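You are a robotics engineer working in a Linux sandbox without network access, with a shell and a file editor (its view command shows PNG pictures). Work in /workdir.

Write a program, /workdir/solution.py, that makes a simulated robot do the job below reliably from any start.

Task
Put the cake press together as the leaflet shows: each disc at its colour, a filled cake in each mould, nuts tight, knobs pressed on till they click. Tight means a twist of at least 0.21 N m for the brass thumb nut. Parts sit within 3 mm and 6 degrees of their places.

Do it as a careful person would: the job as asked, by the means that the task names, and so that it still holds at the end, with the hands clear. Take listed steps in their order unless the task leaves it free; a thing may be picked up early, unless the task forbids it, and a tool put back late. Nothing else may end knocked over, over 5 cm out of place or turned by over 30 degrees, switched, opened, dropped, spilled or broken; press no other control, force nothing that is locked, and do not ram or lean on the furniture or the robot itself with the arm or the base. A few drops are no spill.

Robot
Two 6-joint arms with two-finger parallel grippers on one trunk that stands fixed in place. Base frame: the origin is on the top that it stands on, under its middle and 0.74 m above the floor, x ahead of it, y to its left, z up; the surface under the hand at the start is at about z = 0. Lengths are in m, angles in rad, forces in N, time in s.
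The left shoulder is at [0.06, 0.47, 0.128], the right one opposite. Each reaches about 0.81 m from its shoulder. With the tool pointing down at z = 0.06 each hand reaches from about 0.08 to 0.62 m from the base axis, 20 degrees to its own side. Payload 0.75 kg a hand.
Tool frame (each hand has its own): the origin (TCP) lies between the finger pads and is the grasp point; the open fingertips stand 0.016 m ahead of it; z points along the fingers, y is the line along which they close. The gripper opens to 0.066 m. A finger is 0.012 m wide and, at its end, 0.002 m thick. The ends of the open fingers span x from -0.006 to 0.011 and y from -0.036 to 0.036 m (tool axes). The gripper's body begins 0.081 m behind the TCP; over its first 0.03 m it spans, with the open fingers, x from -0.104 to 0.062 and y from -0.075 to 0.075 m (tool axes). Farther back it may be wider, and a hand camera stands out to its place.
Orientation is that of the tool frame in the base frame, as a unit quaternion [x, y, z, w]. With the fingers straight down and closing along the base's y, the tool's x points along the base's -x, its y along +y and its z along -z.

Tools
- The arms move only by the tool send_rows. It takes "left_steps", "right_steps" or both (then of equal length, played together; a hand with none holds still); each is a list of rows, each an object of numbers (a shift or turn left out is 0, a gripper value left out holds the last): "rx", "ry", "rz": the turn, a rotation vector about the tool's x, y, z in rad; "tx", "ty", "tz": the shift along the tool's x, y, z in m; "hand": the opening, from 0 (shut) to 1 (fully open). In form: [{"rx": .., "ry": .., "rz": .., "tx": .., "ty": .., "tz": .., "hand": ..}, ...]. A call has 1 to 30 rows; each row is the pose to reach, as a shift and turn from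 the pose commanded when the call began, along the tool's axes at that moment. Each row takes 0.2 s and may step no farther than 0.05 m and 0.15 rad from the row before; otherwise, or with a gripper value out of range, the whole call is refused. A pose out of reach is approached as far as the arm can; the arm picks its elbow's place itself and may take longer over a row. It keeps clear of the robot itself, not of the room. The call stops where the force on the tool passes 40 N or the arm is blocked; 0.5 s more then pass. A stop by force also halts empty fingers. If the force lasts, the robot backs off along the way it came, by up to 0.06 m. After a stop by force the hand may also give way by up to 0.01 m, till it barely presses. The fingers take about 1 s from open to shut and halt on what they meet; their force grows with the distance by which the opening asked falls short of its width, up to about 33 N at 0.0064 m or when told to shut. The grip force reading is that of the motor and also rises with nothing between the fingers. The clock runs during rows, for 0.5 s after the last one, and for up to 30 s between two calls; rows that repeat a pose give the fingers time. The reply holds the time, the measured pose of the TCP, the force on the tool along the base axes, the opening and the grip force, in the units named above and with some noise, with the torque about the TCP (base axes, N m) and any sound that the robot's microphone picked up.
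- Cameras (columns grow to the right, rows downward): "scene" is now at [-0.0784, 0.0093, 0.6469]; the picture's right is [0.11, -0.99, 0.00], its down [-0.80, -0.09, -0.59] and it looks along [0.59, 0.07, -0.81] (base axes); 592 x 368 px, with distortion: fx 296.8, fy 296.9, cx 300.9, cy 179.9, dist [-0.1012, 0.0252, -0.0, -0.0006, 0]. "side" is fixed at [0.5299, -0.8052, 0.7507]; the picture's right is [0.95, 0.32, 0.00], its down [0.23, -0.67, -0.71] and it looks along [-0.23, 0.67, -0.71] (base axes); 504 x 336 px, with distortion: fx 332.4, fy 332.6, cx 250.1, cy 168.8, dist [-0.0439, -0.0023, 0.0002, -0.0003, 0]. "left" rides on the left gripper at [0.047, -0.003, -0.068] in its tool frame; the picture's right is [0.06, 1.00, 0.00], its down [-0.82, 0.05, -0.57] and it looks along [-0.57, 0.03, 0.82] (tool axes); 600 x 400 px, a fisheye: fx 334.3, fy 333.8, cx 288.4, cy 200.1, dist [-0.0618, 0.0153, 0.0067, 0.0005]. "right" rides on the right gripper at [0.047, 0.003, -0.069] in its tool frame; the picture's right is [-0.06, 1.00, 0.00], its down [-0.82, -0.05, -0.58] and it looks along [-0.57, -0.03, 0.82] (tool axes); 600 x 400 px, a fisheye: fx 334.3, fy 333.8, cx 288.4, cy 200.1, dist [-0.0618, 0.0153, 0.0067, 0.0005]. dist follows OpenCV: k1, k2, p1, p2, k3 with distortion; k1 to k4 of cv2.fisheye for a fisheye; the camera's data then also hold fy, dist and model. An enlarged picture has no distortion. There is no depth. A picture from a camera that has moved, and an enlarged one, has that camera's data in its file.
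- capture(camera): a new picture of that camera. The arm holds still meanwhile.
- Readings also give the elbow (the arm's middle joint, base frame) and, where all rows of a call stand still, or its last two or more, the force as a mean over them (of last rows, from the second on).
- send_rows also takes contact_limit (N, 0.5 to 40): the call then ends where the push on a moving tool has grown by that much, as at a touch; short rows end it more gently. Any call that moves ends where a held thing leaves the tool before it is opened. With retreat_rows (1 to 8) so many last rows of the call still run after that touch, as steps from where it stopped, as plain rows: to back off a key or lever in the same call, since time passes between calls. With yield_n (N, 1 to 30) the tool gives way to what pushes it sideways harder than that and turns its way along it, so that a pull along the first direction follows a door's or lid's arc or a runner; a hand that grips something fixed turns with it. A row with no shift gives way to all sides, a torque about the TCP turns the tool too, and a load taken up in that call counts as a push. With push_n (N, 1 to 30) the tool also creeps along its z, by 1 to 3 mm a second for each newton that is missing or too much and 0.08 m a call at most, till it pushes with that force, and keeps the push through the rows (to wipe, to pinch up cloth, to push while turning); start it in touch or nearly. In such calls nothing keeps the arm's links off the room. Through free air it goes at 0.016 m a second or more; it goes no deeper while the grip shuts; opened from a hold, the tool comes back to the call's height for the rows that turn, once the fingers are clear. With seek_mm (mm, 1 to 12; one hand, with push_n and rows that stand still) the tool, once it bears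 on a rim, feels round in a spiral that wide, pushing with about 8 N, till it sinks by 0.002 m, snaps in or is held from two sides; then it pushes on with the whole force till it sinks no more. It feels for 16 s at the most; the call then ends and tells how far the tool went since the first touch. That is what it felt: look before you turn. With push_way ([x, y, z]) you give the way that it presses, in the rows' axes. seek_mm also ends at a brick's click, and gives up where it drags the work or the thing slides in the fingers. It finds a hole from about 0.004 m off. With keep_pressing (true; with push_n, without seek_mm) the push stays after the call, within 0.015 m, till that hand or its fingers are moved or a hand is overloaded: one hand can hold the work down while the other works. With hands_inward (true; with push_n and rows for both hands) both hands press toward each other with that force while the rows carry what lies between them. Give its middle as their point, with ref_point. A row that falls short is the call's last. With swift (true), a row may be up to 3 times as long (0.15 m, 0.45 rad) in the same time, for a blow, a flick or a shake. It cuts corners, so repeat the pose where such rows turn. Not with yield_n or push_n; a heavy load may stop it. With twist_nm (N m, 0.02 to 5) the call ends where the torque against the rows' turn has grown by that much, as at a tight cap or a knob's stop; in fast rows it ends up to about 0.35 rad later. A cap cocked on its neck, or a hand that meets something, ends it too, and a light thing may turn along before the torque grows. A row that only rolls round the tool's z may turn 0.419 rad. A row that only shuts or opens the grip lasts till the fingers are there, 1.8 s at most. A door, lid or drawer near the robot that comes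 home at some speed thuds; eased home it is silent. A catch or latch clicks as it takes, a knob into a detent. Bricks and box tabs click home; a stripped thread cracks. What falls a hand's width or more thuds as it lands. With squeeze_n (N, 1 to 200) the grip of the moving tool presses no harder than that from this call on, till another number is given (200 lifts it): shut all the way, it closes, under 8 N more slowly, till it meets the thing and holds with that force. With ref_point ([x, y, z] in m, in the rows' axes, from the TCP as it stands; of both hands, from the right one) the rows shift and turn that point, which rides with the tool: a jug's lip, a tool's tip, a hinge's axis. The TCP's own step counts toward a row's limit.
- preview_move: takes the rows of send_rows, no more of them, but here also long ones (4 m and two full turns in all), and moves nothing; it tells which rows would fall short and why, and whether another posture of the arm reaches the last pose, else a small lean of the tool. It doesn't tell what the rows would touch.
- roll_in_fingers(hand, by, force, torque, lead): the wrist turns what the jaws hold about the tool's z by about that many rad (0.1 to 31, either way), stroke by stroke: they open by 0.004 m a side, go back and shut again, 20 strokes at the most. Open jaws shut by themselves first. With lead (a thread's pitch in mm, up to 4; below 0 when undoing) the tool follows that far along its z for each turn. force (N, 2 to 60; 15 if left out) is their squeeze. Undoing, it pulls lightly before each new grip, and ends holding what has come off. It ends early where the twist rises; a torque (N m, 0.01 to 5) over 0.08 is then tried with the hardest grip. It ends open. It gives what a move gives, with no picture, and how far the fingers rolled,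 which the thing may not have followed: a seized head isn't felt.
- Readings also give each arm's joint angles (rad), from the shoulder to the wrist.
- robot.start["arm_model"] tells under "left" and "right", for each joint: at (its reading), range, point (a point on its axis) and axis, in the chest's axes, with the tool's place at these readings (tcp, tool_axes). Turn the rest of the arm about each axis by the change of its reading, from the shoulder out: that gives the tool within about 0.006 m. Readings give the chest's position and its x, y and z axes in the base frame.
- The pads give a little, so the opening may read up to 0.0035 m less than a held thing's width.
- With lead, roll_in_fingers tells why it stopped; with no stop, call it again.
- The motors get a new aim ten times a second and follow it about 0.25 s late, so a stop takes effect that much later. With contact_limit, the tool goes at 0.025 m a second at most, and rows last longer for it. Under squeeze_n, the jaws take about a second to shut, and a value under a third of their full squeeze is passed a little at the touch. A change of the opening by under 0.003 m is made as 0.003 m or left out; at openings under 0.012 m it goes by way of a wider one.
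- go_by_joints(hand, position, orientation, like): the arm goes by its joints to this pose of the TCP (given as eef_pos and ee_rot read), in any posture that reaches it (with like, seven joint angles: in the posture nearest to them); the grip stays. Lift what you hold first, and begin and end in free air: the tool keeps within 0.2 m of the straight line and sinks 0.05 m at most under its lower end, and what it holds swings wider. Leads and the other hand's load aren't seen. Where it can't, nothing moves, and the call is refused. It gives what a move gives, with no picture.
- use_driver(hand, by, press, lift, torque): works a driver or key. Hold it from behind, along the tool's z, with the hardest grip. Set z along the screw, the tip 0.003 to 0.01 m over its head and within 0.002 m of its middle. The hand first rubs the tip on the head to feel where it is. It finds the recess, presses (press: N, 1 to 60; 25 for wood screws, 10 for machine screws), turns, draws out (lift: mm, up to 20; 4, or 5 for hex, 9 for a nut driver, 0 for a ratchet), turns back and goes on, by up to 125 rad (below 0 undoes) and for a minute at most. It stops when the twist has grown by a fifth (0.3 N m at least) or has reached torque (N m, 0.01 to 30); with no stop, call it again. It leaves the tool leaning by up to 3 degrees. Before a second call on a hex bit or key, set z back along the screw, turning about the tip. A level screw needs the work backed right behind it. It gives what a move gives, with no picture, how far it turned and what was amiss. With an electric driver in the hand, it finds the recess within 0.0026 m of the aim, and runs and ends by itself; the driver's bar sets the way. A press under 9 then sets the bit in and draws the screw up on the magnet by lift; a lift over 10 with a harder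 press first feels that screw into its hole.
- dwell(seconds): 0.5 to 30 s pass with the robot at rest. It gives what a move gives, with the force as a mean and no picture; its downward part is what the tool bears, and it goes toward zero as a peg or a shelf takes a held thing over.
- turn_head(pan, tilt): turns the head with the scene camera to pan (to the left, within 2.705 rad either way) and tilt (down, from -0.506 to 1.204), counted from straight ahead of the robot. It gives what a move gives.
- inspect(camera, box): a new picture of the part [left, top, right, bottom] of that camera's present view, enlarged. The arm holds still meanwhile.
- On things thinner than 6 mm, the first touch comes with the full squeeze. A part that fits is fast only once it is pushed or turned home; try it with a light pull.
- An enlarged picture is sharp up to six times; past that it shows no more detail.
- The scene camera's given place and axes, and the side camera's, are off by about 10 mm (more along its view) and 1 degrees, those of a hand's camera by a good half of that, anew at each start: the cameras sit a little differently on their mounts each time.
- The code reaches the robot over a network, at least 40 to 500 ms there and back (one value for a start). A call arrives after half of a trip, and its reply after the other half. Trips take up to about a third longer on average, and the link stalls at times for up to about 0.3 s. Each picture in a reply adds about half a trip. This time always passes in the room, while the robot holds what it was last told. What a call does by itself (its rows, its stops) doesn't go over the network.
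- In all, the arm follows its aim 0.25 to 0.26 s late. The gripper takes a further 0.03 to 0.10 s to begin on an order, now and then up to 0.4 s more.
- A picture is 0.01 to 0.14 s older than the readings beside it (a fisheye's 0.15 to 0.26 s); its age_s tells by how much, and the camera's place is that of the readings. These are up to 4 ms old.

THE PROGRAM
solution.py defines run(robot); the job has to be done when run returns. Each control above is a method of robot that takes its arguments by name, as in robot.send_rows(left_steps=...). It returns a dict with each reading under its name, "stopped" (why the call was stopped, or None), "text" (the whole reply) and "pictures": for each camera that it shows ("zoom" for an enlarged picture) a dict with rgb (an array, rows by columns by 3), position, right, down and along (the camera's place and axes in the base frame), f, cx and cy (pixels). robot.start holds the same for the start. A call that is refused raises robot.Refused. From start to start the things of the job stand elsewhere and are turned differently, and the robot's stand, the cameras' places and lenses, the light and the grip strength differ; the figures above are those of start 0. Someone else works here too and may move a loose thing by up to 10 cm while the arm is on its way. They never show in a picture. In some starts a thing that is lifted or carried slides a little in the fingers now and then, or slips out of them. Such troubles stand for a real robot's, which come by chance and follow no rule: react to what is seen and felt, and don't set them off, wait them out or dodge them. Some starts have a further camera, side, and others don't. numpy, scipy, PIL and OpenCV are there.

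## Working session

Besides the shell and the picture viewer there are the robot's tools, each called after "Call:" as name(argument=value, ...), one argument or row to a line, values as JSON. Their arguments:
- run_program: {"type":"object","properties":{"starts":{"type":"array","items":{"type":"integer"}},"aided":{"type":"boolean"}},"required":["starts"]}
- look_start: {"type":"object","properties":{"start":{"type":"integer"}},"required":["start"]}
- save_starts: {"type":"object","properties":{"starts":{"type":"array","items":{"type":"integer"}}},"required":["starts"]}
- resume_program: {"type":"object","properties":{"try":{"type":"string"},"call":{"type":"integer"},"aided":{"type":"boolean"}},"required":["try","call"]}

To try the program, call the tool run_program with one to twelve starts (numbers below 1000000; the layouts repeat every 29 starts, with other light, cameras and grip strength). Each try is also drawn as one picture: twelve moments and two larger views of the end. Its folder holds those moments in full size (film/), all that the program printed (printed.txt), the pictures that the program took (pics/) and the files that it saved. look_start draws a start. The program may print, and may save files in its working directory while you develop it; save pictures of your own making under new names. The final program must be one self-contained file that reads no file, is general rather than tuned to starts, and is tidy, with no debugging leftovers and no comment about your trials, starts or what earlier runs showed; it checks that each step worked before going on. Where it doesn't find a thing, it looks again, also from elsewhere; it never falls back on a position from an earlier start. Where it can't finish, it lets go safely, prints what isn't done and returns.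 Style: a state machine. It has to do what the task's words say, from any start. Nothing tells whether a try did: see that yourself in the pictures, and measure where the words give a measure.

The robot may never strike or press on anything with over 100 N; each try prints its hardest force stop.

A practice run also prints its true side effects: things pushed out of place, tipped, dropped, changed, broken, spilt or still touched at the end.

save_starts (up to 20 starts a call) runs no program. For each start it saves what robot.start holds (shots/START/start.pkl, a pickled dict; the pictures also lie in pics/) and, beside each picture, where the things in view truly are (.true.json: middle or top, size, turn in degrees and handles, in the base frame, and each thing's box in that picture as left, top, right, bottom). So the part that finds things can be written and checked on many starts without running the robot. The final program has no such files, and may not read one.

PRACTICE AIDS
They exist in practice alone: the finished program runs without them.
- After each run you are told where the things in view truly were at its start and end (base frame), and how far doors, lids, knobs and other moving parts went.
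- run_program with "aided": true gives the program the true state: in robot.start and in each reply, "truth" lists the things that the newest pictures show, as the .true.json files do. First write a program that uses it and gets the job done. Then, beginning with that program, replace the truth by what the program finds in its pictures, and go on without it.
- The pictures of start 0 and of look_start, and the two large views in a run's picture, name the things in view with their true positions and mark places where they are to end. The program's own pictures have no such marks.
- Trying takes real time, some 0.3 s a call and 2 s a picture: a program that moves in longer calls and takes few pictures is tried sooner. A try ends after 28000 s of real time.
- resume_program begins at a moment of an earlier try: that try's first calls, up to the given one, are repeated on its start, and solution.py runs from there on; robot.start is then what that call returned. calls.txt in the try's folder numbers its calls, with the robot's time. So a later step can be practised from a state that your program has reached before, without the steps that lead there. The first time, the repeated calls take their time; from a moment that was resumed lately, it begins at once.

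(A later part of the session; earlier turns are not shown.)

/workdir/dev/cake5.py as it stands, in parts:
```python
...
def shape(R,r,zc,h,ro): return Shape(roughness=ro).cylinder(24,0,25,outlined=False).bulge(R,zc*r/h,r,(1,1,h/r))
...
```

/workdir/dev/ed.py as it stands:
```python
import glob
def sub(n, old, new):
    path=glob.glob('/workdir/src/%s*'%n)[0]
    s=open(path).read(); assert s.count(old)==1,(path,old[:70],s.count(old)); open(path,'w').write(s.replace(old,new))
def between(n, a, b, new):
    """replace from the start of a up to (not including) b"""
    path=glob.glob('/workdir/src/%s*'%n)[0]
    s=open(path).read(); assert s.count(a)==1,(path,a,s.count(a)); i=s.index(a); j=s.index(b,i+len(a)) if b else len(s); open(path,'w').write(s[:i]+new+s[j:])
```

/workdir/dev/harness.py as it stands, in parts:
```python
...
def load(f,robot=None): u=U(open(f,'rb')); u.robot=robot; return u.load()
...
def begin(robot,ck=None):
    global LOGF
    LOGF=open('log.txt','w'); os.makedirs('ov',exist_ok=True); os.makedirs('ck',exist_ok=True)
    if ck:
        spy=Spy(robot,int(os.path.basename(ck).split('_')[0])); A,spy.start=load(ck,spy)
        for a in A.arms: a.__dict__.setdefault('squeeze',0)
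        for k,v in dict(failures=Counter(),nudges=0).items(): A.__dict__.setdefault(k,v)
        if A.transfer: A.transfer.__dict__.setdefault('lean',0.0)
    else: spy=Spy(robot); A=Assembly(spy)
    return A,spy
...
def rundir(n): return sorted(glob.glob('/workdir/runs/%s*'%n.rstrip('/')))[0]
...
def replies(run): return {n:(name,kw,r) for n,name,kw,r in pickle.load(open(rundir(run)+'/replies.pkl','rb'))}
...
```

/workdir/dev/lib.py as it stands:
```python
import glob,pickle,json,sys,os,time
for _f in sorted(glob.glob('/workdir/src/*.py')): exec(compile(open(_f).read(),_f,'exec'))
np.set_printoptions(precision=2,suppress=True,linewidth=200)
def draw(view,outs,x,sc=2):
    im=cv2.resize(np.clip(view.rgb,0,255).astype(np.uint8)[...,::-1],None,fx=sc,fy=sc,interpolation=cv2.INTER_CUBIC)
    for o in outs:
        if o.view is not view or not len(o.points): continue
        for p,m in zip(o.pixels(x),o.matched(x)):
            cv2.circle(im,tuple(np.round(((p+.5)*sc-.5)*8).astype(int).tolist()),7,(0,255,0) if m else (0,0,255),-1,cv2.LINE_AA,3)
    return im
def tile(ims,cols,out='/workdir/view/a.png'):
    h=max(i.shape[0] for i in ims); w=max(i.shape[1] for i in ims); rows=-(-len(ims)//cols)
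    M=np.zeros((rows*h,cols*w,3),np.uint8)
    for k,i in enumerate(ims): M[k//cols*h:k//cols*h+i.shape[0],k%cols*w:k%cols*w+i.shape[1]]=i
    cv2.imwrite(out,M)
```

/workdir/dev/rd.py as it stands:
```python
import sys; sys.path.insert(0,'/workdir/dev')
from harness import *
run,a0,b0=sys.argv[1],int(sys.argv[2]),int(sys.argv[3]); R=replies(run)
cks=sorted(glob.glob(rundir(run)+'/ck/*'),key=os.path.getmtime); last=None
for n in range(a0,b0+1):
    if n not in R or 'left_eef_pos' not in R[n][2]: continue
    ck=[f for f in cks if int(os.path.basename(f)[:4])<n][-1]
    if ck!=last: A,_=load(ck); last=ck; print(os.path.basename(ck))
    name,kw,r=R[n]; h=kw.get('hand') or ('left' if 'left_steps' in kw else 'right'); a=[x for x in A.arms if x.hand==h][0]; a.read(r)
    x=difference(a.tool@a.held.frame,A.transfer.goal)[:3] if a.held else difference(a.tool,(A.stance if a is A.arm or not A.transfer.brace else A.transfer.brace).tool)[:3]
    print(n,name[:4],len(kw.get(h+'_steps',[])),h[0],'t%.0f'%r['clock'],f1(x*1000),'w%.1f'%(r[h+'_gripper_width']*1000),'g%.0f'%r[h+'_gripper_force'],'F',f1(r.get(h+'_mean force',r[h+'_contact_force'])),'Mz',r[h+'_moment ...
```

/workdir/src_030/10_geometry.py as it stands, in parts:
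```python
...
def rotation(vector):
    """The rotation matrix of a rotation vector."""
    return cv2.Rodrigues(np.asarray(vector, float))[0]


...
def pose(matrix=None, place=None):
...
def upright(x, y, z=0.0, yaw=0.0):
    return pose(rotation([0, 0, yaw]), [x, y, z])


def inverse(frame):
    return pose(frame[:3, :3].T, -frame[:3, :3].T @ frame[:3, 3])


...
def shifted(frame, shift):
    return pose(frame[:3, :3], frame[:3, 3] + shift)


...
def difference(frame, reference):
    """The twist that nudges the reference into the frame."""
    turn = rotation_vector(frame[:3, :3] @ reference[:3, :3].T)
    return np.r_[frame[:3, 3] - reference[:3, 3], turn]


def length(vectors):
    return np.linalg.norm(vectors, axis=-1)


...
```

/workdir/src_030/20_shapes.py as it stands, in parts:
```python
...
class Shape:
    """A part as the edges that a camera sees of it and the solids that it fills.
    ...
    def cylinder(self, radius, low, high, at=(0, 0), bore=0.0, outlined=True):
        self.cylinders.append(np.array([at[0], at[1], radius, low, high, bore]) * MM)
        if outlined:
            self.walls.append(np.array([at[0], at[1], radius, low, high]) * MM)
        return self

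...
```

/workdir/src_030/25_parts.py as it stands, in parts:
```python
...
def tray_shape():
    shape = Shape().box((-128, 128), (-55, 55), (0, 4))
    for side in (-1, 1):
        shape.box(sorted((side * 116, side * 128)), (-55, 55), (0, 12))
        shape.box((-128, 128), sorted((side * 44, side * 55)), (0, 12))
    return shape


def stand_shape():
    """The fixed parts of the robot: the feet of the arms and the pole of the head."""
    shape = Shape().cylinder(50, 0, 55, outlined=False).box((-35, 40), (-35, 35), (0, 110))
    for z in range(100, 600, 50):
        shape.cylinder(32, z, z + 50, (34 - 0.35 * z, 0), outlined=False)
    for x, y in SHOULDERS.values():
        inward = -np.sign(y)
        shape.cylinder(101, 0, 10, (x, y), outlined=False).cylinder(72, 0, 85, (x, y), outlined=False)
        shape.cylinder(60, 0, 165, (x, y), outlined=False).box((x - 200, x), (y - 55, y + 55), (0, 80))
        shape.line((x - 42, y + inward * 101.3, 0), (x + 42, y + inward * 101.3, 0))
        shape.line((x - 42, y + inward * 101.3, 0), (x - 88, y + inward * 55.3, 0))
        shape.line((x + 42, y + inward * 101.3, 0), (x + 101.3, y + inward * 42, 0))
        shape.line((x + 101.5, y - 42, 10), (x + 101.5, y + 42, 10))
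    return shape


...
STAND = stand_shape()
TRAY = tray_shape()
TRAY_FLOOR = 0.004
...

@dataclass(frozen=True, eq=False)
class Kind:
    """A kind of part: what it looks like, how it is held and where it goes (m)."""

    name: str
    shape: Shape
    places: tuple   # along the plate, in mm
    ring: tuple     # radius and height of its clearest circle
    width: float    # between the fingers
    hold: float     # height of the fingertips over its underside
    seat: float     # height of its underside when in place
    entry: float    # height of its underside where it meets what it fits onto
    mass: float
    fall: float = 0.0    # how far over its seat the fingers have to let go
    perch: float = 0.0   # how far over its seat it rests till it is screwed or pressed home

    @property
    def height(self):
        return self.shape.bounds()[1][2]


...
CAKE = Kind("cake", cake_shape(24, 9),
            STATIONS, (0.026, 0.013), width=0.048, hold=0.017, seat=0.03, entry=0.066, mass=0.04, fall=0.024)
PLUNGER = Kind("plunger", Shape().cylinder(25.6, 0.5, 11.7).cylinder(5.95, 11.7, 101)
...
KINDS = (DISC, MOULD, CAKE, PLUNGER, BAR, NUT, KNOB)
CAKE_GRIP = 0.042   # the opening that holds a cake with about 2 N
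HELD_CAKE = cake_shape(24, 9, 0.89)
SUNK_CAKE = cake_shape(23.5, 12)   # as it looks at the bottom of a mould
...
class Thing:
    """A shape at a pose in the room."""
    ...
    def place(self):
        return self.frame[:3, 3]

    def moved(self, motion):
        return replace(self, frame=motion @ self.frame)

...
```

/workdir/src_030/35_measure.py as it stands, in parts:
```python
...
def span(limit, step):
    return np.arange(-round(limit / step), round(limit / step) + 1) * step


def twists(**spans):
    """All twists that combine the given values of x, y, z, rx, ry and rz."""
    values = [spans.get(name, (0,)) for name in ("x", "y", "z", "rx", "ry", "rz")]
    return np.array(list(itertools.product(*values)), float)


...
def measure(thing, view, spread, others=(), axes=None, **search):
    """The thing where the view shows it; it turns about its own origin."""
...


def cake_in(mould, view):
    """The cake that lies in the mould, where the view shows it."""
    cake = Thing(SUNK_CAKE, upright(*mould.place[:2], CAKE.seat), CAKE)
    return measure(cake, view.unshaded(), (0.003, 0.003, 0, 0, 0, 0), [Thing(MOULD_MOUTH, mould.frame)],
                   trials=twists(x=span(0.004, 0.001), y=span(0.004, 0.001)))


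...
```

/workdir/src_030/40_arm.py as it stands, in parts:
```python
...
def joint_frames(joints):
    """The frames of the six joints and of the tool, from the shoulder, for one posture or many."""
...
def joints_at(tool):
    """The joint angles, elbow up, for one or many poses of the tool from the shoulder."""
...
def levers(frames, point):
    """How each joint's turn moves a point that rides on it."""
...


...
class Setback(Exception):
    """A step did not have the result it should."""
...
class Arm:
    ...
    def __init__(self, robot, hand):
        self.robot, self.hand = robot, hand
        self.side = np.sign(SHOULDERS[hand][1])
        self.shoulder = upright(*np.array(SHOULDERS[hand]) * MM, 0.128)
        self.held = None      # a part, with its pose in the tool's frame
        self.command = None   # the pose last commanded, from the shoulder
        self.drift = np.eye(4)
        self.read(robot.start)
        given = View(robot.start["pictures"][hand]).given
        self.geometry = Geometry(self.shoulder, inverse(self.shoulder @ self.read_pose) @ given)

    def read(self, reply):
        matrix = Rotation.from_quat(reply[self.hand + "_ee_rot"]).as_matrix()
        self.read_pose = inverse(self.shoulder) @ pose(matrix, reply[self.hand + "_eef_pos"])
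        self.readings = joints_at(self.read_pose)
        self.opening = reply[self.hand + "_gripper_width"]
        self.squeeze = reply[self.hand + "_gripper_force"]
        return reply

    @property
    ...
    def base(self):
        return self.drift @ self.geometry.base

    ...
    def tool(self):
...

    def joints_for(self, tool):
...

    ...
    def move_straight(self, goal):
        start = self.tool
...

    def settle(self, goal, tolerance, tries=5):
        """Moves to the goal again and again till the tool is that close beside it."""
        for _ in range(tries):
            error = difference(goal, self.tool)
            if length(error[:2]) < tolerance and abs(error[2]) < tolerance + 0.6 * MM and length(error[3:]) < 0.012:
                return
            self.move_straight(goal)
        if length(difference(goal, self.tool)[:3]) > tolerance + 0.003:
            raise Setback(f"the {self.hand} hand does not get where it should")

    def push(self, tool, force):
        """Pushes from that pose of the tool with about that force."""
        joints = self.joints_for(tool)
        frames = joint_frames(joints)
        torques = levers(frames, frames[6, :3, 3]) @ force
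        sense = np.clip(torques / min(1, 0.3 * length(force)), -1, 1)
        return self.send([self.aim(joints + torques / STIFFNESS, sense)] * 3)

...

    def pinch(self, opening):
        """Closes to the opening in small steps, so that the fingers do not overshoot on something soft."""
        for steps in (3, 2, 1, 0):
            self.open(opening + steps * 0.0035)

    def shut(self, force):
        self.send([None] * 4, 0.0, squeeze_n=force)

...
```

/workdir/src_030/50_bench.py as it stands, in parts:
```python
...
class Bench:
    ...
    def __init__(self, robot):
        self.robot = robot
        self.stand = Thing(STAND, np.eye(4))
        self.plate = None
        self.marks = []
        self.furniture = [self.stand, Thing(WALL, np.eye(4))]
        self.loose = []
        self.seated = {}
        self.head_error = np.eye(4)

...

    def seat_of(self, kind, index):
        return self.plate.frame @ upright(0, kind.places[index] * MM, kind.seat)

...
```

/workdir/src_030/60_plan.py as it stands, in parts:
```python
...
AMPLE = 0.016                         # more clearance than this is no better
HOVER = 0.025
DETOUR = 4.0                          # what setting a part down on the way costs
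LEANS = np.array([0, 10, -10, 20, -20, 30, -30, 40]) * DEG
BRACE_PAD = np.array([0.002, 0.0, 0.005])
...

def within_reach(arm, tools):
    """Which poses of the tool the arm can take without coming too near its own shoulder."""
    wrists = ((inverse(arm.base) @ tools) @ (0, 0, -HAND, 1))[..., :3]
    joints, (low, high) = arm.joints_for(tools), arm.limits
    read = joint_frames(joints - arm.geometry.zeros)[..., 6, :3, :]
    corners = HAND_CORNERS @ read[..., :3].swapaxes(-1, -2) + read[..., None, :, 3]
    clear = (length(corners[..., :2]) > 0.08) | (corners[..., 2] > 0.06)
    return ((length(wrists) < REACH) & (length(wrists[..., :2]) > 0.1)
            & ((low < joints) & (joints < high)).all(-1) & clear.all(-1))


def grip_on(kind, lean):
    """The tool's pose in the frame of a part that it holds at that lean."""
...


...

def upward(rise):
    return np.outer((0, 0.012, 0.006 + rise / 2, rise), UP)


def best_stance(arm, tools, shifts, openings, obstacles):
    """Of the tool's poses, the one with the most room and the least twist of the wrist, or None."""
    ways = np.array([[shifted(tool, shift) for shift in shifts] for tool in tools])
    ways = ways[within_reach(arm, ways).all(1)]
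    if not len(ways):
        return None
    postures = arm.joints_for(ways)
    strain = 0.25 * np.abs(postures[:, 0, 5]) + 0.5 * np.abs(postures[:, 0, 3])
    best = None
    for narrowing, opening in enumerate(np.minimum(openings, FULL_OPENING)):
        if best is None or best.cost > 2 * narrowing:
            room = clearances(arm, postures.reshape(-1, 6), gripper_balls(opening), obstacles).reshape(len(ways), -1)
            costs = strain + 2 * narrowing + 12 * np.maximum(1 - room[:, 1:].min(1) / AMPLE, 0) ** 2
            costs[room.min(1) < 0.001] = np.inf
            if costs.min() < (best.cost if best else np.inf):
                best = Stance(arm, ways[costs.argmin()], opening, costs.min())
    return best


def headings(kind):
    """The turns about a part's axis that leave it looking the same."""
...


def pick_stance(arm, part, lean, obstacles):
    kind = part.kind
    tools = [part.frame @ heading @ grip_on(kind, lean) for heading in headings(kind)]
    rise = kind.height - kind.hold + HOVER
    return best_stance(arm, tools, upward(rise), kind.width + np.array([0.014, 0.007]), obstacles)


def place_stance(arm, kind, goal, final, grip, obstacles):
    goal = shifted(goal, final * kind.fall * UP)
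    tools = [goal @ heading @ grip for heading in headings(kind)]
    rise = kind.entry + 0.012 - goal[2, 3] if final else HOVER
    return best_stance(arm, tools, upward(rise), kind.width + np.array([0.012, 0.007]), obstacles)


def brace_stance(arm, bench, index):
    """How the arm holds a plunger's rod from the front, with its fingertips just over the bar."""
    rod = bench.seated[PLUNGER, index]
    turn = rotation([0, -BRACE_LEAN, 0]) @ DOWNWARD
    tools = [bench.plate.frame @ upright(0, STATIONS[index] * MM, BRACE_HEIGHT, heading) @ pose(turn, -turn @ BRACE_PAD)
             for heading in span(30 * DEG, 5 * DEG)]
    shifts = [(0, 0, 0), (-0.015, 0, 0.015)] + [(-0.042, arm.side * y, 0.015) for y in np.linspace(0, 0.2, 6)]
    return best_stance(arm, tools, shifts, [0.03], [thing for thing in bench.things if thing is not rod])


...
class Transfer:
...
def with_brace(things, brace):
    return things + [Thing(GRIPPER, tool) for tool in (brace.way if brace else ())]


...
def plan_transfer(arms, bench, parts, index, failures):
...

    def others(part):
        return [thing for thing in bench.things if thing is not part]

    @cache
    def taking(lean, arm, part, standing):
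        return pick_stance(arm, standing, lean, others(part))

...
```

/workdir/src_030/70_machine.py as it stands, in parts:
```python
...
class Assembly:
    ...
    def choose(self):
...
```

```bash
cd /workdir/dev && for s in 6 7 18 11; do echo "== $s"; awk '/CHOOSE.*knob 0/{f=1} f' ../runs/030_start$s/log.txt | grep -v " ov[0-9]" | cut -c1-200 | head -42; done
```

```text
== 6
CHOOSE #716 t=1295 cpu=0.2 knob 0 left final from [140.3 246.1 -0.0] lean 0 cost 0.2
  APPROACH #716 t=1328 cpu=0.3 
  GRASP #729 t=1338 cpu=0.0 w=31.0 part-goal [-159.9 198.6 -142.2]
  CARRY #734 t=1345 cpu=0.2 w=31.0 part-goal [-1.1 0.4 33.2]
  ALIGN #737 t=1352 cpu=0.2 w=31.0 part-goal [0.4 -0.3 15.3]
  LOWER #743 t=1354 cpu=0.0 
  RELEASE #744 t=1358 cpu=0.0 
  VERIFY #746 t=1358 cpu=0.1 part-goal [1.3 0.4 1.4] tilt 0.0 TRUE [1.6 0.9 3.5] tilt 0
  BRACE_ROD #747 t=1384 cpu=0.3 
    #771 send_rows: heard: snap
  PRESS #758 t=1423 cpu=0.2 
  RELEASE #778 t=1426 cpu=0.0 
  VERIFY #780 t=1426 cpu=0.1 part-goal [1.1 -2.2 0.2] tilt 0.0 TRUE [1.6 -1.1 1.5] tilt 0
CHOOSE #781 t=1426 cpu=0.3 knob 1 left final from [59.8 154.4 -0.0] lean 10 cost 3.4
  APPROACH #781 t=1438 cpu=0.2 
  GRASP #787 t=1445 cpu=0.0 w=30.6 part-goal [-239.3 189.1 -141.4]
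  CARRY #790 t=1453 cpu=0.2 w=30.5 part-goal [-1.0 -0.3 23.4]
  ALIGN #793 t=1470 cpu=0.2 w=30.5 part-goal [0.4 0.1 13.7]
  LOWER #805 t=1474 cpu=0.0 
  RELEASE #807 t=1478 cpu=0.0 
  VERIFY #809 t=1478 cpu=0.1 part-goal [1.0 -0.3 1.8] tilt 0.0 TRUE [1.6 -0.1 3.5] tilt 0
  BRACE_ROD #810 t=1505 cpu=0.3 
    #831 send_rows: heard: snap
  PRESS #821 t=1543 cpu=0.3 
  RELEASE #838 t=1546 cpu=0.0 
  VERIFY #840 t=1546 cpu=0.1 part-goal [1.1 -1.3 0.5] tilt 0.0 TRUE [1.6 -1.1 1.5] tilt 0
CHOOSE #841 t=1546 cpu=0.9 knob 2 left to [120.0 -60.0] from [232.2 197.9 -0.0] lean 0 cost 4.7
  APPROACH #841 t=1558 cpu=0.2 
  GRASP #847 t=1565 cpu=0.0 w=31.0 part-goal [111.5 257.4 15.2]
  CARRY #850 t=1572 cpu=0.5 w=31.0 part-goal [-0.6 0.4 24.7]
  ALIGN #853 t=1574 cpu=0.1 w=31.0 part-goal [-0.8 0.6 2.0]
  LOWER #855 t=1576 cpu=0.0 
  RELEASE #856 t=1580 cpu=0.0 
  VERIFY #858 t=1580 cpu=0.1 part-goal [0.0 -2.2 0.0] tilt 0.0 TRUE [1.0 -1.0 1.5] tilt 0
CHOOSE #859 t=1580 cpu=0.2 knob 2 right final from [120.0 -62.2 0.0] lean 0 cost 0.4
  APPROACH #859 t=1607 cpu=0.4 
  GRASP #869 t=1616 cpu=0.0 w=30.9 part-goal [-179.7 57.7 -141.0]
  CARRY #874 t=1622 cpu=0.2 w=30.9 part-goal [-0.2 0.7 25.1]
  ALIGN #877 t=1634 cpu=0.2 w=30.9 part-goal [0.2 0.4 15.9]
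!! Setback in LOWER: the right hand does not get where it should
  LOWER #887 t=1640 cpu=0.0 w=30.9 part-goal [0.5 1.3 6.0]
  RECOVER #891 t=1641 cpu=0.0 w=30.9 part-goal [0.7 1.2 6.7]
== 7
CHOOSE #815 t=1385 cpu=0.4 knob 0 left to [110.0 -60.0] from [4.5 245.8 -0.0] lean 0 cost 12.7
  APPROACH #815 t=1419 cpu=0.3 
  GRASP #828 t=1427 cpu=0.0 w=30.7 part-goal [-104.0 306.2 15.4]
  CARRY #832 t=1439 cpu=0.8 w=30.7 part-goal [0.8 0.7 24.8]
  ALIGN #836 t=1441 cpu=0.1 w=30.7 part-goal [0.6 -0.9 3.1]
  LOWER #838 t=1442 cpu=0.0 
  RELEASE #839 t=1446 cpu=0.0 
  VERIFY #841 t=1446 cpu=0.1 part-goal [0.8 -1.7 0.0] tilt 0.0 TRUE [1.0 -1.0 1.5] tilt 0
CHOOSE #842 t=1446 cpu=0.3 knob 0 right final from [110.8 -61.7 0.0] lean 20 cost 8.6
  APPROACH #842 t=1472 cpu=0.4 
  GRASP #852 t=1478 cpu=0.0 w=30.7 part-goal [-139.9 -157.0 -142.9]
  CARRY #855 t=1486 cpu=0.2 w=30.7 part-goal [-0.4 0.8 17.0]
  ALIGN #858 t=1498 cpu=0.2 w=30.7 part-goal [0.2 0.6 16.1]
  LOWER #867 t=1501 cpu=0.0 
  RELEASE #869 t=1505 cpu=0.0 
  VERIFY #871 t=1505 cpu=0.1 part-goal [0.7 -0.7 2.2] tilt 0.0 TRUE [1.6 -1.0 3.5] tilt 0
  BRACE_ROD #872 t=1531 cpu=0.3 
!! Setback in PRESS: the right hand does not get where it should
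  PRESS #883 t=1541 cpu=0.1 
  RECOVER #889 t=1561 cpu=0.1 
  SURVEY #897 t=1571 cpu=1.8 
  CALIBRATE #909 t=1571 cpu=0.0 
  SEARCH #909 t=1571 cpu=0.0 
CHOOSE #909 t=1571 cpu=0.6 knob 0 left to [110.0 -60.0] from [250.1 96.3 159.2] lean 0 cost 17.5
  APPROACH #909 t=1586 cpu=0.2 
  GRASP #916 t=1598 cpu=0.1 w=31.0 part-goal [139.5 157.9 174.4]
  CARRY #923 t=1604 cpu=0.2 w=31.0 part-goal [0.8 -1.7 24.4]
  ALIGN #926 t=1607 cpu=0.1 w=31.0 part-goal [0.1 -0.2 2.4]
  LOWER #928 t=1608 cpu=0.0 
  RELEASE #929 t=1611 cpu=0.0 
  VERIFY #931 t=1611 cpu=0.1 part-goal [-0.1 0.1 0.0] tilt 0.0 TRUE [1.0 0.0 1.5] tilt 0
CHOOSE #932 t=1611 cpu=0.4 knob 0 right final from [109.9 -59.9 0.0] lean 20 cost 8.9
  APPROACH #932 t=1638 cpu=0.4 
  GRASP #942 t=1644 cpu=0.0 w=30.7 part-goal [-140.4 -157.2 -142.3]
  CARRY #945 t=1651 cpu=0.2 w=30.7 part-goal [0.9 -0.8 18.7]
  ALIGN #948 t=1660 cpu=0.2 w=30.7 part-goal [0.3 0.1 16.1]
  LOWER #955 t=1662 cpu=0.0 
  RELEASE #956 t=1666 cpu=0.0 
!! Setback in VERIFY: the knob does not sit in its place
  VERIFY #958 t=1666 cpu=0.1 part-goal [1.8 -1.5 5.6] tilt 0.0 TRUE [1.6 -2.0 3.5] tilt 0
  RECOVER #959 t=1668 cpu=0.0 
  SURVEY #961 t=1680 cpu=3.5 
== 18
CHOOSE #673 t=1184 cpu=0.9 knob 0 left to [110.0 -60.0] from [-61.1 243.5 -0.0] lean 0 cost 7.3
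  APPROACH #673 t=1216 cpu=0.3 
  GRASP #684 t=1222 cpu=0.0 w=30.7 part-goal [-170.1 303.0 14.9]
  CARRY #687 t=1235 cpu=0.9 w=30.7 part-goal [1.4 -0.6 25.2]
  ALIGN #691 t=1238 cpu=0.1 w=30.7 part-goal [0.8 1.7 0.9]
  LOWER #693 t=1239 cpu=0.0 
  RELEASE #694 t=1242 cpu=0.0 
  VERIFY #696 t=1242 cpu=0.1 part-goal [0.6 -0.9 -0.0] tilt 0.0 TRUE [1.0 -1.0 1.5] tilt 0
CHOOSE #697 t=1242 cpu=0.4 knob 0 right final from [110.6 -60.9 -0.0] lean 10 cost 3.3
  APPROACH #697 t=1269 cpu=0.3 
  GRASP #707 t=1275 cpu=0.0 w=31.0 part-goal [-139.4 -106.8 -143.4]
  CARRY #710 t=1281 cpu=0.1 w=31.0 part-goal [0.7 0.5 27.4]
  ALIGN #713 t=1292 cpu=0.2 w=31.0 part-goal [-0.4 -0.1 16.4]
  LOWER #721 t=1294 cpu=0.0 
  RELEASE #722 t=1298 cpu=0.0 
  VERIFY #724 t=1298 cpu=0.1 part-goal [-0.2 -0.5 0.7] tilt 0.0 TRUE [0.7 -1.0 3.5] tilt 0
  BRACE_ROD #725 t=1325 cpu=0.3 
    #745 send_rows: heard: snap
  PRESS #737 t=1357 cpu=0.2 
  RELEASE #752 t=1361 cpu=0.0 
  VERIFY #754 t=1361 cpu=0.1 part-goal [0.4 0.3 -0.3] tilt 0.0 TRUE [0.7 -0.0 1.5] tilt 0
CHOOSE #755 t=1361 cpu=0.5 knob 1 left final from [184.2 297.6 -0.0] lean 10 cost 3.2
  APPROACH #755 t=1382 cpu=0.3 
  GRASP #764 t=1390 cpu=0.0 w=30.5 part-goal [-65.5 333.0 -143.0]
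  CARRY #768 t=1402 cpu=0.2 w=30.5 part-goal [-0.7 -1.1 24.8]
  ALIGN #772 t=1415 cpu=0.2 w=30.5 part-goal [-0.1 0.1 15.3]
  LOWER #782 t=1417 cpu=0.0 
  RELEASE #783 t=1421 cpu=0.0 
  VERIFY #785 t=1421 cpu=0.1 part-goal [1.3 -0.2 1.6] tilt 0.0 TRUE [1.7 -0.0 3.5] tilt 0
  BRACE_ROD #786 t=1449 cpu=0.3 
    #808 send_rows: heard: snap
  PRESS #798 t=1484 cpu=0.2 
  RELEASE #815 t=1486 cpu=0.0 
  VERIFY #817 t=1486 cpu=0.1 part-goal [1.0 -2.6 0.2] tilt 0.0 TRUE [1.7 -2.0 1.5] tilt 0
CHOOSE #818 t=1486 cpu=0.2 knob 2 left final from [-12.5 124.8 -0.0] lean 30 cost 14.4
  APPROACH #818 t=1498 cpu=0.2 
  GRASP #824 t=1505 cpu=0.0 w=30.5 part-goal [-262.3 240.9 -141.5]
  CARRY #827 t=1516 cpu=0.3 w=30.5 part-goal [-0.6 -0.7 23.9]
  ALIGN #831 t=1532 cpu=0.2 w=30.5 part-goal [-0.6 -0.5 17.1]
  LOWER #843 t=1535 cpu=0.0 
  RELEASE #844 t=1539 cpu=0.0 
!! Setback in VERIFY: the knob does not sit in its place
== 11
```

```bash
cd /workdir/dev && cat > t.py <<'E'
from harness import *
for s in (5,6,7,14,18,2,28,11):
    R=replies('030_start%d'%s); cks=sorted(glob.glob(rundir('030_start%d/'%s)+'/ck/*PRESS*')) if s!=2 else []
    for n,(name,kw,r) in R.items():
        if 'heard' in r.get('text',''):
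            h='left' if 'left_steps' in kw else 'right'
            k=0
            while len(R[n-k][1].get(h+'_steps',[]))==3 and 'swift' not in R[n-k][1]: k+=1
            print(s,n,name,repr(r.get('heard')),'nominal',3+2*k,[round(R[m][2][h+'_contact_force'][2]) for m in range(n-k+1,n+1)],r['stopped'])
print(R[40][2].keys())
for n,(name,kw,r) in R.items():
    if name=='capture': print(r.keys(), r['text'][:300]); break
E
python t.py; python rd.py 030_start5 847 876 | cut -c1-100
```

```text
5 867 send_rows 'snap' nominal 15 [21, 11, 24, 23, 17, 28] None
5 921 send_rows 'snap' nominal 11 [2, 7, 16, 26] None
5 992 send_rows 'snap' nominal 7 [16, 12] None
6 771 send_rows 'snap' nominal 17 [19, 11, 23, 23, 8, 18, 14] None
6 831 send_rows 'snap' nominal 9 [4, 5, 22] None
14 780 send_rows 'snap' nominal 9 [19, 16, 17] None
14 829 send_rows 'snap' nominal 9 [8, 12, 23] None
14 888 send_rows 'snap' nominal 5 [24] None
18 745 send_rows 'snap' nominal 13 [12, 22, 15, 18, 27] None
18 808 send_rows 'snap' nominal 9 [2, 18, 20] None
dict_keys(['stopped', 'text', 'clock', 'left_eef_pos', 'left_ee_rot', 'left_contact_force', 'left_moment', 'left_gripper_width', 'left_gripper_force', 'left_joint angles', 'left_elbow', 'right_eef_pos', 'right_ee_rot', 'right_contact_force', 'right_moment', 'right_gripper_width', 'right_gripper_force', 'right_joint angles', 'right_elbow', "right joints allow a turn about the tool's z of", 'chest position', 'chest axes', 'head pan, tilt', 'truth'])
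dict_keys(['stopped', 'text', 'taken', 'truth']) taken
0846_BRACE_ROD.pkl
847 send 2 r t1657 [-15.8 -545.2 158.2] w29.9 g0 F [-1.0 -1.0 -1.3] Mz 0.07 roll -0.14
848 go_b 0 r t1658 [-15.8 -545.2 158.2] w29.9 g0 F [-1.7 0.5 -3.0] Mz -0.03 roll -0.14
849 send 23 r t1664 [67.3 -367.0 148.7] w29.9 g0 F [2.3 7.3 3.1] Mz -0.34 roll 1.35
850 send 23 r t1669 [-41.3 -202.6 14.0] w29.9 g0 F [1.8 -1.1 -6.1] Mz -0.08 roll 2.66
851 send 20 r t1674 [-41.7 -0.9 15.5] w29.9 g0 F [-1.2 -3.9 -0.6] Mz 0.08 roll 2.33
853 send 8 r t1677 [-14.2 -1.9 12.9] w29.9 g0 F [0.0 -0.6 -1.5] Mz 0.1 roll 2.35
854 send 7 r t1679 [0.6 -1.8 -2.4] w29.9 g0 F [-0.8 0.8 -3.2] Mz -0.12 roll 2.39
855 send 3 r t1681 [0.2 -1.5 -4.1] w29.8 g0 F [0.0 1.1 6.4] Mz -0.19 roll 2.38
856 send 3 r t1682 [0.1 -1.4 -4.2] w29.9 g0 F [0.1 0.6 9.0] Mz 0.03 roll 2.38
857 send 4 r t1684 [0.4 -1.6 -4.3] w10.6 g33 F [-0.3 1.2 9.3] Mz 0.02 roll 2.38
0857_PRESS.pkl
858 send 2 l t1686 [-0.2 0.6 32.2] w12.6 g0 F [6.6 -11.2 6.3] Mz -0.05 roll 0.91
859 send 6 l t1688 [0.4 -2.2 21.4] w12.6 g0 F [7.4 -12.2 5.1] Mz -0.02 roll 0.91
860 send 4 l t1689 [-0.3 -2.0 21.6] w12.6 g0 F [6.2 -9.5 5.6] Mz -0.02 roll 0.91
861 send 5 l t1691 [-0.5 -2.1 19.3] w12.8 g1 F [9.9 -17.8 11.9] Mz -0.01 roll 0.91
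862 send 3 l t1692 [-0.7 -1.8 19.0] w12.8 g1 F [5.7 -11.8 18.0] Mz 0.03 roll 0.91
863 send 3 l t1694 [-0.8 -1.6 18.9] w12.8 g0 F [-1.5 1.5 11.2] Mz -0.01 roll 0.91
864 send 3 l t1695 [-0.8 -1.5 18.7] w12.8 g1 F [7.9 -14.0 24.4] Mz 0.0 roll 0.91
865 send 3 l t1697 [-0.9 -1.3 18.6] w12.8 g0 F [5.1 -10.1 22.2] Mz 0.05 roll 0.91
866 send 3 l t1698 [-1.2 -0.4 18.5] w12.8 g0 F [1.3 -2.5 18.8] Mz 0.02 roll 0.91
867 send 3 l t1700 [-1.4 -0.7 17.4] w12.8 g0 F [6.7 -12.1 27.5] Mz -0.01 roll 0.91
868 send 8 l t1702 [-1.3 -1.4 29.1] w12.6 g0 F [-4.4 8.4 -6.9] Mz 0.0 roll 0.91
869 go_b 0 r t1703 [-1.0 -0.0 -2.8] w10.6 g33 F [1.2 -0.9 -1.9] Mz 0.0 roll 2.38
870 send 2 r t1704 [-1.6 0.8 -2.6] w30.4 g0 F [-0.3 3.1 -2.2] Mz -0.12 roll 2.38
871 send 20 r t1709 [-41.2 -199.9 16.2] w30.6 g0 F [1.9 0.5 0.8] Mz 0.18 roll 2.67
872 go_b 0 r t1710 [-41.2 -199.8 16.2] w30.6 g0 F [0.2 1.6 -3.4] Mz 0.08 roll 2.67
873 send 23 r t1716 [67.9 -377.4 150.5] w30.6 g0 F [-3.1 0.9 2.4] Mz -0.27 roll 1.33
874 send 23 r t1721 [-15.2 -545.2 157.4] w30.6 g0 F [3.6 1.7 1.9] Mz -0.07 roll -0.14
0874_RELEASE.pkl
875 send 2 l t1723 [-1.6 -1.5 32.0] w43.5 g0 F [1.1 -2.1 0.3] Mz -0.02 roll 0.91
876 send 3 l t1724 [-1.6 -1.4 32.0] w43.5 g0 F [1.2 -3.1 0.6] Mz 0.04 roll 0.91
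```

```bash
cd /workdir/dev && cat > e1.py <<'E'
from ed import *
# G pole
between('25','    shape = Shape().cylinder(50, 0, 55','    for x, y in SHOULDERS.values():',
'''    shape = Shape().cylinder(50, 0, 42, outlined=False).cylinder(31, 0, 107, outlined=False)
    shape.box((-34, 34), (-34, 34), (0, 62))
''')
sub('25','"""The fixed parts of the robot: the feet of the arms and the pole of the head."""','"""The fixed parts of the robot: the feet of the arms and of the head\'s mast."""')
sub('25','TRAY = tray_shape()','MAST = Shape().box((-18, 18), (-18, 18), (0, 600))\nMAST_POSE = pose(rotation([0, -18.8 * DEG, 0]), (-0.003, 0, 0.105))\nTRAY = tray_shape()')
sub('25','CAKE_GRIP = 0.042   # the opening that holds a cake with about 2 N\n','')
sub('25','    perch: float = 0.0   # how far over its seat it rests till it is screwed or pressed home\n',
'    perch: float = 0.0   # how far over its seat it rests till it is screwed or pressed home\n    squeeze: float = 200   # the hardest grip that it bears, in N\n')
sub('25','entry=0.066, mass=0.04, fall=0.024)','entry=0.066, mass=0.04, fall=0.024,\n            squeeze=3)')
sub('50','[self.stand, Thing(WALL, np.eye(4))]','[self.stand, Thing(MAST, MAST_POSE), Thing(WALL, np.eye(4))]')
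# B
sub('40','''        self.drift = np.eye(4)
''','''        self.clicks = 0       # how often it has heard something snap home
''')
sub('40','''        self.readings = joints_at(self.read_pose)
''','''        coarse = np.delete(reply[self.hand + "_joint angles"], 2) * np.where(JOINT_AXES @ UP, -self.side, 1)
        frames = joint_frames(coarse)
        rest = self.read_pose[:3, 3] - frames[6, :3, 3]
        self.readings = coarse + np.linalg.lstsq(levers(frames, frames[6, :3, 3]).T, rest, rcond=0.02)[0]
''')
sub('40','''        self.squeeze = reply[self.hand + "_gripper_force"]
''','''        self.squeeze = reply[self.hand + "_gripper_force"]
        self.clicks += any(sound in str(reply.get("heard")) for sound in ("snap", "click"))
''')
sub('40','return self.drift @ self.geometry.base','return self.geometry.base')
# C
between('40','        for _ in range(tries):\n            error = difference(goal, self.tool)','    def push(',
'''        for _ in range(tries):
            error = difference(goal, self.tool)
            if length(error[:2]) < tolerance and abs(error[2]) < tolerance + MM and length(error[3:]) < 0.012:
                return
            self.move_straight(goal)
        error = difference(goal, self.tool)
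        if length(error[:2]) > tolerance + 0.003 or abs(error[2]) > 0.008:
            raise Setback(f"the {self.hand} hand does not get where it should")

''')
sub('40','sense)] * 3)','sense)] * 3, swift=True)')
between('40','    def pinch(','    def shut(','')
# H
sub('35','def cake_in(mould, view):','''def part_in_fingers(part, view, tool):
    """The held part where the view shows it: as it was grasped, unless it has clearly slid or turned."""
    kind, axes = part.kind, tool[:3, :3]
    if kind is CAKE:
        return measure(part, view, (0.003, 0, 0, 0, 0, 0), axes=axes, trials=twists(x=span(0.004, 0.0005)))
    yaw = 0.02 * (kind is BAR)
    best = measure(part, view, (0.003, 0.001 * (kind is BAR), 0, 0, 0, yaw), axes=axes)
    for trials in (None, twists(x=span(0.005, 0.0005), z=span(0.008, 0.001) + 0.006)):
        slid = measure(part, view, (0.005, 0.0005, 0.005, 0.005, 0.1 * (kind is not NUT), yaw), axes=axes,
                       trials=trials, tries=3)
        if slid.match > best.match + 0.1:
            best = slid
    return best


def cake_in(mould, view):''')
# planner
sub('60','HOVER = 0.025\n','HOVER = 0.025\nEASY_REACH = 0.56                     # farther out the arm no longer keeps its height well\n')
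sub('60','''def within_reach(arm, tools):
    """Which poses of the tool the arm can take without coming too near its own shoulder."""
    wrists = ((inverse(arm.base) @ tools) @ (0, 0, -HAND, 1))[..., :3]
''','''def wrists_at(arm, tools):
    """Where the wrist is, from the shoulder, for poses of the tool."""
    return ((inverse(arm.base) @ tools) @ (0, 0, -HAND, 1))[..., :3]


def within_reach(arm, tools):
    """Which poses of the tool the arm can take without coming too near its own shoulder."""
    wrists = wrists_at(arm, tools)
''')
between('60','def upward(rise):','    best = None\n    for narrowing','''def upward(tool, rise):
    return [shifted(tool, z * UP) for z in (0, 0.012, 0.006 + rise / 2, rise)]


def best_stance(arm, ways, openings, obstacles):
    """Of the ways to a part, the one with the most room and the least strain on the arm, or None."""
    ways = np.array(ways)
    ways = ways[within_reach(arm, ways).all(1)]
    if not len(ways):
        return None
    postures = arm.joints_for(ways)
    stretch = np.maximum(length(wrists_at(arm, ways)).mean(1) - EASY_REACH, 0) / 0.015
    strain = 0.25 * np.abs(postures[:, 0, 5]) + 0.5 * np.abs(postures[:, 0, 3]) + stretch ** 2
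''')
between('60','    tools = [part.frame @ heading @ grip_on','\n\n@dataclass\nclass Transfer','''    rise = kind.height - kind.hold + HOVER
    ways = [upward(part.frame @ heading @ grip_on(kind, lean), rise) for heading in headings(kind)]
    return best_stance(arm, ways, kind.width + np.array([0.014, 0.007]), obstacles)


def place_stance(arm, kind, goal, final, grip, obstacles):
    goal = shifted(goal, final * kind.fall * UP)
    rise = kind.entry + 0.012 - goal[2, 3] if final else HOVER
    ways = [upward(goal @ heading @ grip, rise) for heading in headings(kind)]
    return best_stance(arm, ways, kind.width + np.array([0.012, 0.007]), obstacles)


def brace_stance(arm, bench, index):
    """How the arm holds a plunger's rod from the front, with its fingertips just over the bar."""
    turn = rotation([0, -BRACE_LEAN, 0]) @ DOWNWARD
    way = [pose(turn, shift - turn @ BRACE_PAD) for shift in ((0, 0, 0), (-0.012, 0, 0.012), (-0.03, 0, 0.02))]
    ways = [bench.plate.frame @ upright(0, STATIONS[index] * MM, BRACE_HEIGHT, heading) @ way
            for heading in span(35 * DEG, 5 * DEG)]
    return best_stance(arm, ways, [0.03], bench.all_but(bench.seated[PLUNGER, index]))
''')
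sub('60','''    return things + [Thing(GRIPPER, tool) for tool in (brace.way if brace else ())]''','''    return things + [Thing(GRIPPER, brace.tool)] if brace else things''')
sub('60','''    def others(part):
        return [thing for thing in bench.things if thing is not part]

''','')
sub('60','lean, others(part))','lean, bench.all_but(part))')
sub('50','''    def seat_of(self''','''    def all_but(self, *excepted):
        return [thing for thing in self.things if thing not in excepted]

    def seat_of(self''')
E
python e1.py && sed -i "s/for a in A.arms: a.__dict__.setdefault('squeeze',0)/upgrade(A)/" harness.py && cat >> harness.py <<'E'
def upgrade(A):
    for a in A.arms: a.__dict__.setdefault('clicks',0)
    if not any(t.shape is MAST for t in A.bench.furniture): A.bench.furniture.append(Thing(MAST,MAST_POSE))
    return A
def ckpt(run,pat): return upgrade(load(sorted(glob.glob('/workdir/runs/%s/ck/*%s*'%(run,pat)))[0])[0])
def at_job(run,job):
    for f in sorted(glob.glob('/workdir/runs/%s/ck/*CHOOSE*'%run)):
        A=load(f)[0]
        if len(A.bench.seated)==JOBS.index(job): return upgrade(A)
E
cat > t.py <<'E'
from harness import *
A=at_job('030_start5',(KNOB,0)); b=A.bench
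P=b.plate.place.copy(); S=dict(b.seated); pl=b.plate
b.loose=[]; b.furniture=[t for t in b.furniture if t.shape is not TRAY]
for x in (.25,.30):
  for y in (-.085,-.035,.015,.065):
    m=upright(x-P[0],y-P[1]); b.plate=pl.moved(m); b.seated={k:v.moved(m) for k,v in S.items()}
    for i in range(3):
        out='%.2f %+.3f '%(x,y+STATIONS[i]*MM)
        for arm,other in (A.arms,A.arms[::-1]):
            br=brace_stance(other,b,i)
            out+=' | %s: '%arm.hand[0]
            if br:
                out+='brace c%.1f h%.0f '%(br.cost,np.arctan2(br.tool[1,2],br.tool[0,2])/DEG)
                for l in (0,10,20,30):
                    s=place_stance(arm,KNOB,b.seat_of(KNOB,i),True,grip_on(KNOB,l*DEG),with_brace(b.things,br))
                    out+=' l%d:%s'%(l,'%.1f'%s.cost if s else '-')
        print(out)
        b.seated[KNOB,i]=Thing(KNOB.shape,b.seat_of(KNOB,i),KNOB)
E
python t.py
```

```text
0.25 -0.003  | l: brace c1.5 h20  l0:1.6 l10:0.2 l20:0.1 l30:0.2 | r: brace c1.8 h25  l0:0.6 l10:0.4 l20:0.5 l30:0.6
0.25 -0.085  | l: brace c1.3 h0  l0:- l10:- l20:3.1 l30:0.3 | r: brace c2.1 h-30  l0:0.2 l10:0.2 l20:0.1 l30:0.1
0.25 -0.167  | l: brace c1.2 h-25  l0:- l10:- l20:- l30:- | r: brace c1.4 h-30  l0:0.2 l10:0.2 l20:0.1 l30:0.2
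0.25 +0.047  | l: brace c1.6 h30  l0:0.2 l10:0.2 l20:0.1 l30:0.1 | r: brace c1.2 h30  l0:- l10:3.6 l20:1.9 l30:0.6
0.25 -0.035  | l: brace c1.2 h-30  l0:- l10:2.4 l20:0.9 l30:0.6 | r: brace c1.5 h-25  l0:0.2 l10:0.2 l20:0.1 l30:0.1
0.25 -0.117  | l: brace c1.3 h-10  l0:- l10:- l20:- l30:2.8 | r: brace c2.7 h-30  l0:0.2 l10:0.2 l20:0.1 l30:0.1
0.25 +0.097  | l: brace c1.7 h35  l0:0.2 l10:0.1 l20:0.1 l30:0.1 | r: brace c1.3 h35  l0:- l10:- l20:- l30:6.7
0.25 +0.015  | l: brace c1.5 h20  l0:0.2 l10:0.2 l20:0.1 l30:0.2 | r: brace c1.3 h30  l0:3.1 l10:1.2 l20:0.5 l30:0.6
0.25 -0.067  | l: brace c1.2 h-30  l0:- l10:- l20:4.5 l30:1.2 | r: brace c1.6 h-30  l0:0.2 l10:0.2 l20:0.1 l30:0.1
0.25 +0.147  | l: brace c1.6 h35  l0:0.2 l10:0.2 l20:0.1 l30:0.1 | r: brace c1.2 h20  l0:- l10:- l20:- l30:-
0.25 +0.065  | l: brace c1.6 h30  l0:0.2 l10:0.2 l20:0.1 l30:0.1 | r: brace c1.2 h30  l0:- l10:- l20:3.9 l30:1.2
0.25 -0.017  | l: brace c1.2 h-30  l0:3.8 l10:1.5 l20:0.5 l30:0.6 | r: brace c1.5 h-20  l0:0.2 l10:0.2 l20:0.1 l30:0.2
0.30 -0.003  | l: brace c1.2 h-10  l0:5.5 l10:1.4 l20:0.4 l30:0.5 | r: brace c1.2 h20  l0:3.9 l10:1.3 l20:0.5 l30:0.6
0.30 -0.085  | l: brace c1.2 h-25  l0:- l10:- l20:- l30:6.7 | r: brace c1.2 h0  l0:0.1 l10:0.4 l20:0.4 l30:0.5
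0.30 -0.167  | l: brace c1.3 h-25  l0:- l10:- l20:- l30:- | r: brace c1.3 h-25  l0:0.1 l10:0.3 l20:0.3 l30:0.4
0.30 +0.047  | l: brace c1.2 h-10  l0:0.0 l10:0.4 l20:0.4 l30:0.5 | r: brace c1.2 h25  l0:- l10:- l20:4.7 l30:1.0
0.30 -0.035  | l: brace c1.2 h-25  l0:- l10:4.7 l20:3.0 l30:0.7 | r: brace c1.2 h10  l0:0.2 l10:0.4 l20:0.4 l30:0.5
0.30 -0.117  | l: brace c1.2 h-25  l0:- l10:- l20:- l30:- | r: brace c1.3 h-10  l0:0.1 l10:0.3 l20:0.3 l30:0.4
0.30 +0.097  | l: brace c1.2 h5  l0:0.1 l10:0.4 l20:0.4 l30:0.5 | r: brace c1.2 h25  l0:- l10:- l20:- l30:-
0.30 +0.015  | l: brace c1.2 h-20  l0:2.2 l10:0.8 l20:0.5 l30:0.6 | r: brace c1.2 h25  l0:- l10:1.7 l20:1.0 l30:0.6
0.30 -0.067  | l: brace c1.2 h-25  l0:- l10:- l20:- l30:3.5 | r: brace c1.2 h5  l0:0.0 l10:0.4 l20:0.4 l30:0.6
0.30 +0.147  | l: brace c1.3 h15  l0:0.1 l10:0.3 l20:0.3 l30:0.5 | r: brace c1.3 h25  l0:- l10:- l20:- l30:-
0.30 +0.065  | l: brace c1.2 h-5  l0:0.0 l10:0.4 l20:0.4 l30:0.6 | r: brace c1.2 h25  l0:- l10:- l20:- l30:2.9
0.30 -0.017  | l: brace c1.2 h-25  l0:- l10:2.0 l20:1.2 l30:0.7 | r: brace c1.2 h10  l0:1.7 l10:0.5 l20:0.4 l30:0.5
```

```bash
cd /workdir/dev && cat > pl.py <<'E'
from harness import *
for d in sorted(glob.glob('/workdir/runs/%s*'%sys.argv[1])):
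    out=os.path.basename(d)[9:]+':'; seen=set()
    for f in sorted(glob.glob(d+'/ck/*CHOOSE*')):
        A=upgrade(load(f)[0]); n=len(A.bench.seated)
        if n in seen or n==len(JOBS): continue
        seen.add(n); A.failures=Counter(); A.setbacks=Counter()
        try:
            A.choose(); T=A.transfer; out+=' %s%s%s%.0f/%.0f'%(A.job[0].name[0].upper(),T.pick.arm.hand[0],'' if T.final else '*',T.lean/DEG,T.cost)
        except Setback as e: out+=' !'+A.job[0].name
    print(out)
E
python pl.py 030
```

```text
11: Dl-10/3 Dl0/0 Dl10/7 Ml0/0 Ml0/0 Ml*0/5 Cr0/1
12: Dl-10/3 Dl0/0 Dl10/3 Ml0/0 Ml0/0 Ml10/3 Cr20/3 Cr0/0 Cr0/0 Pl0/2 Pr0/0 Pr0/0 Bl-20/10
14: Dl-10/3 Dl0/1 Dl0/2 Ml0/0 Ml0/0 Ml0/0 Cr30/6 Cr10/2 Cr0/0 Pr*0/4 Pr*0/4 Pr0/0 Bl0/3 Nr*0/4 Nr*-20/8 Kl0/0 Kl0/0 Kl*0/5
16: Dl0/3 Dl10/3 Dl*0/7 Ml0/0 Ml10/3 Ml*0/4 Cr0/0 Cr0/0 Cr0/0 Pr0/0 Pr0/0 Pl*0/5 Br0/0 Nr*0/4 Nr0/0 Kl0/1 Kr0/1 Kr0/1
18: Dl-10/3 Dl0/0 Dl10/6 Ml0/0 Ml0/0 Ml*10/5 Cr10/1 Cr0/0 Cr0/0 Pr10/3 Pr0/0 Pr0/0 Br0/1 Nr*0/4 Nr0/0 Kl0/0 Kl*0/4 Kl*0/4
2: Dl-10/3 Dl0/0 Dl0/3 Ml0/0 Ml0/0 Ml0/0 Cr30/7 Cr10/2
21: Dl0/3 Dl10/4 Dl*0/7 Ml0/0 Ml*0/4 Ml*0/4 Cr0/0 Cr0/0 Cr0/0 Pr0/1 Pr0/0 Pr-10/6 Br0/0 Nr*0/4
28: Dl-10/3 Dl0/1 Dr10/3 Ml0/0 Ml0/1 Ml*0/4 Cr10/2 Cr0/0
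5: Dl-10/3 Dl0/1 Dl*0/7 Ml0/0 Ml0/2 Ml*-10/6 Cr10/1 Cr0/0 Cr0/0 Pr10/4 Pr0/0 Pr0/0 Br0/0 Nr*0/4 Nr0/0 Kl0/0 Kl*0/4 Kl*0/4
6: Dl-10/3 Dl10/3 Dl*0/7 Ml0/0 Ml0/2 Ml*0/4 Cr10/1 Cr0/0 Cr0/0 Pr10/4 Pr0/0 Pr0/0 Br0/0 Nr*0/4 Nr0/0 Kl0/0 Kl*0/4 Kl*0/4
7: Dl0/3 Dl0/0 Dl10/3 Ml0/0 Ml0/0 Ml10/3 Cr20/3 Cr0/0 Cr0/0 Pl0/1 Pr0/0 Pr0/0 Bl0/0 Nr*0/4 Nr0/0 Kl0/0
8: Dl0/3 Dl10/3 Dl*0/8 Ml0/0 Ml10/3 Ml*0/5 Cr0/0 Cr0/0 Cr0/0 Pr0/0 Pr0/0 Pr0/0 Br0/0 Nr*0/4 Nr*-10/5 Kl0/1 Kl*0/4 Kr0/0
```

```bash
cd /workdir/dev && grep -h -A1 "cake_in" ../runs/030*/log.txt | grep -v "^--" | paste - - | sed -E 's/ +ov[0-9]+ cake_in cake //; s/\[[^]]*\]\s+VERIFY #[0-9]+ t=[0-9]+ cpu=[0-9.]+ part-goal//; s/ tilt 0.0//; s/ -?0.0\] TRUE/] T/' | cut -c1-60 | paste - - - | column -t -s$'\t' | cut -c1-170
```

```text
bash: column: command not found
```

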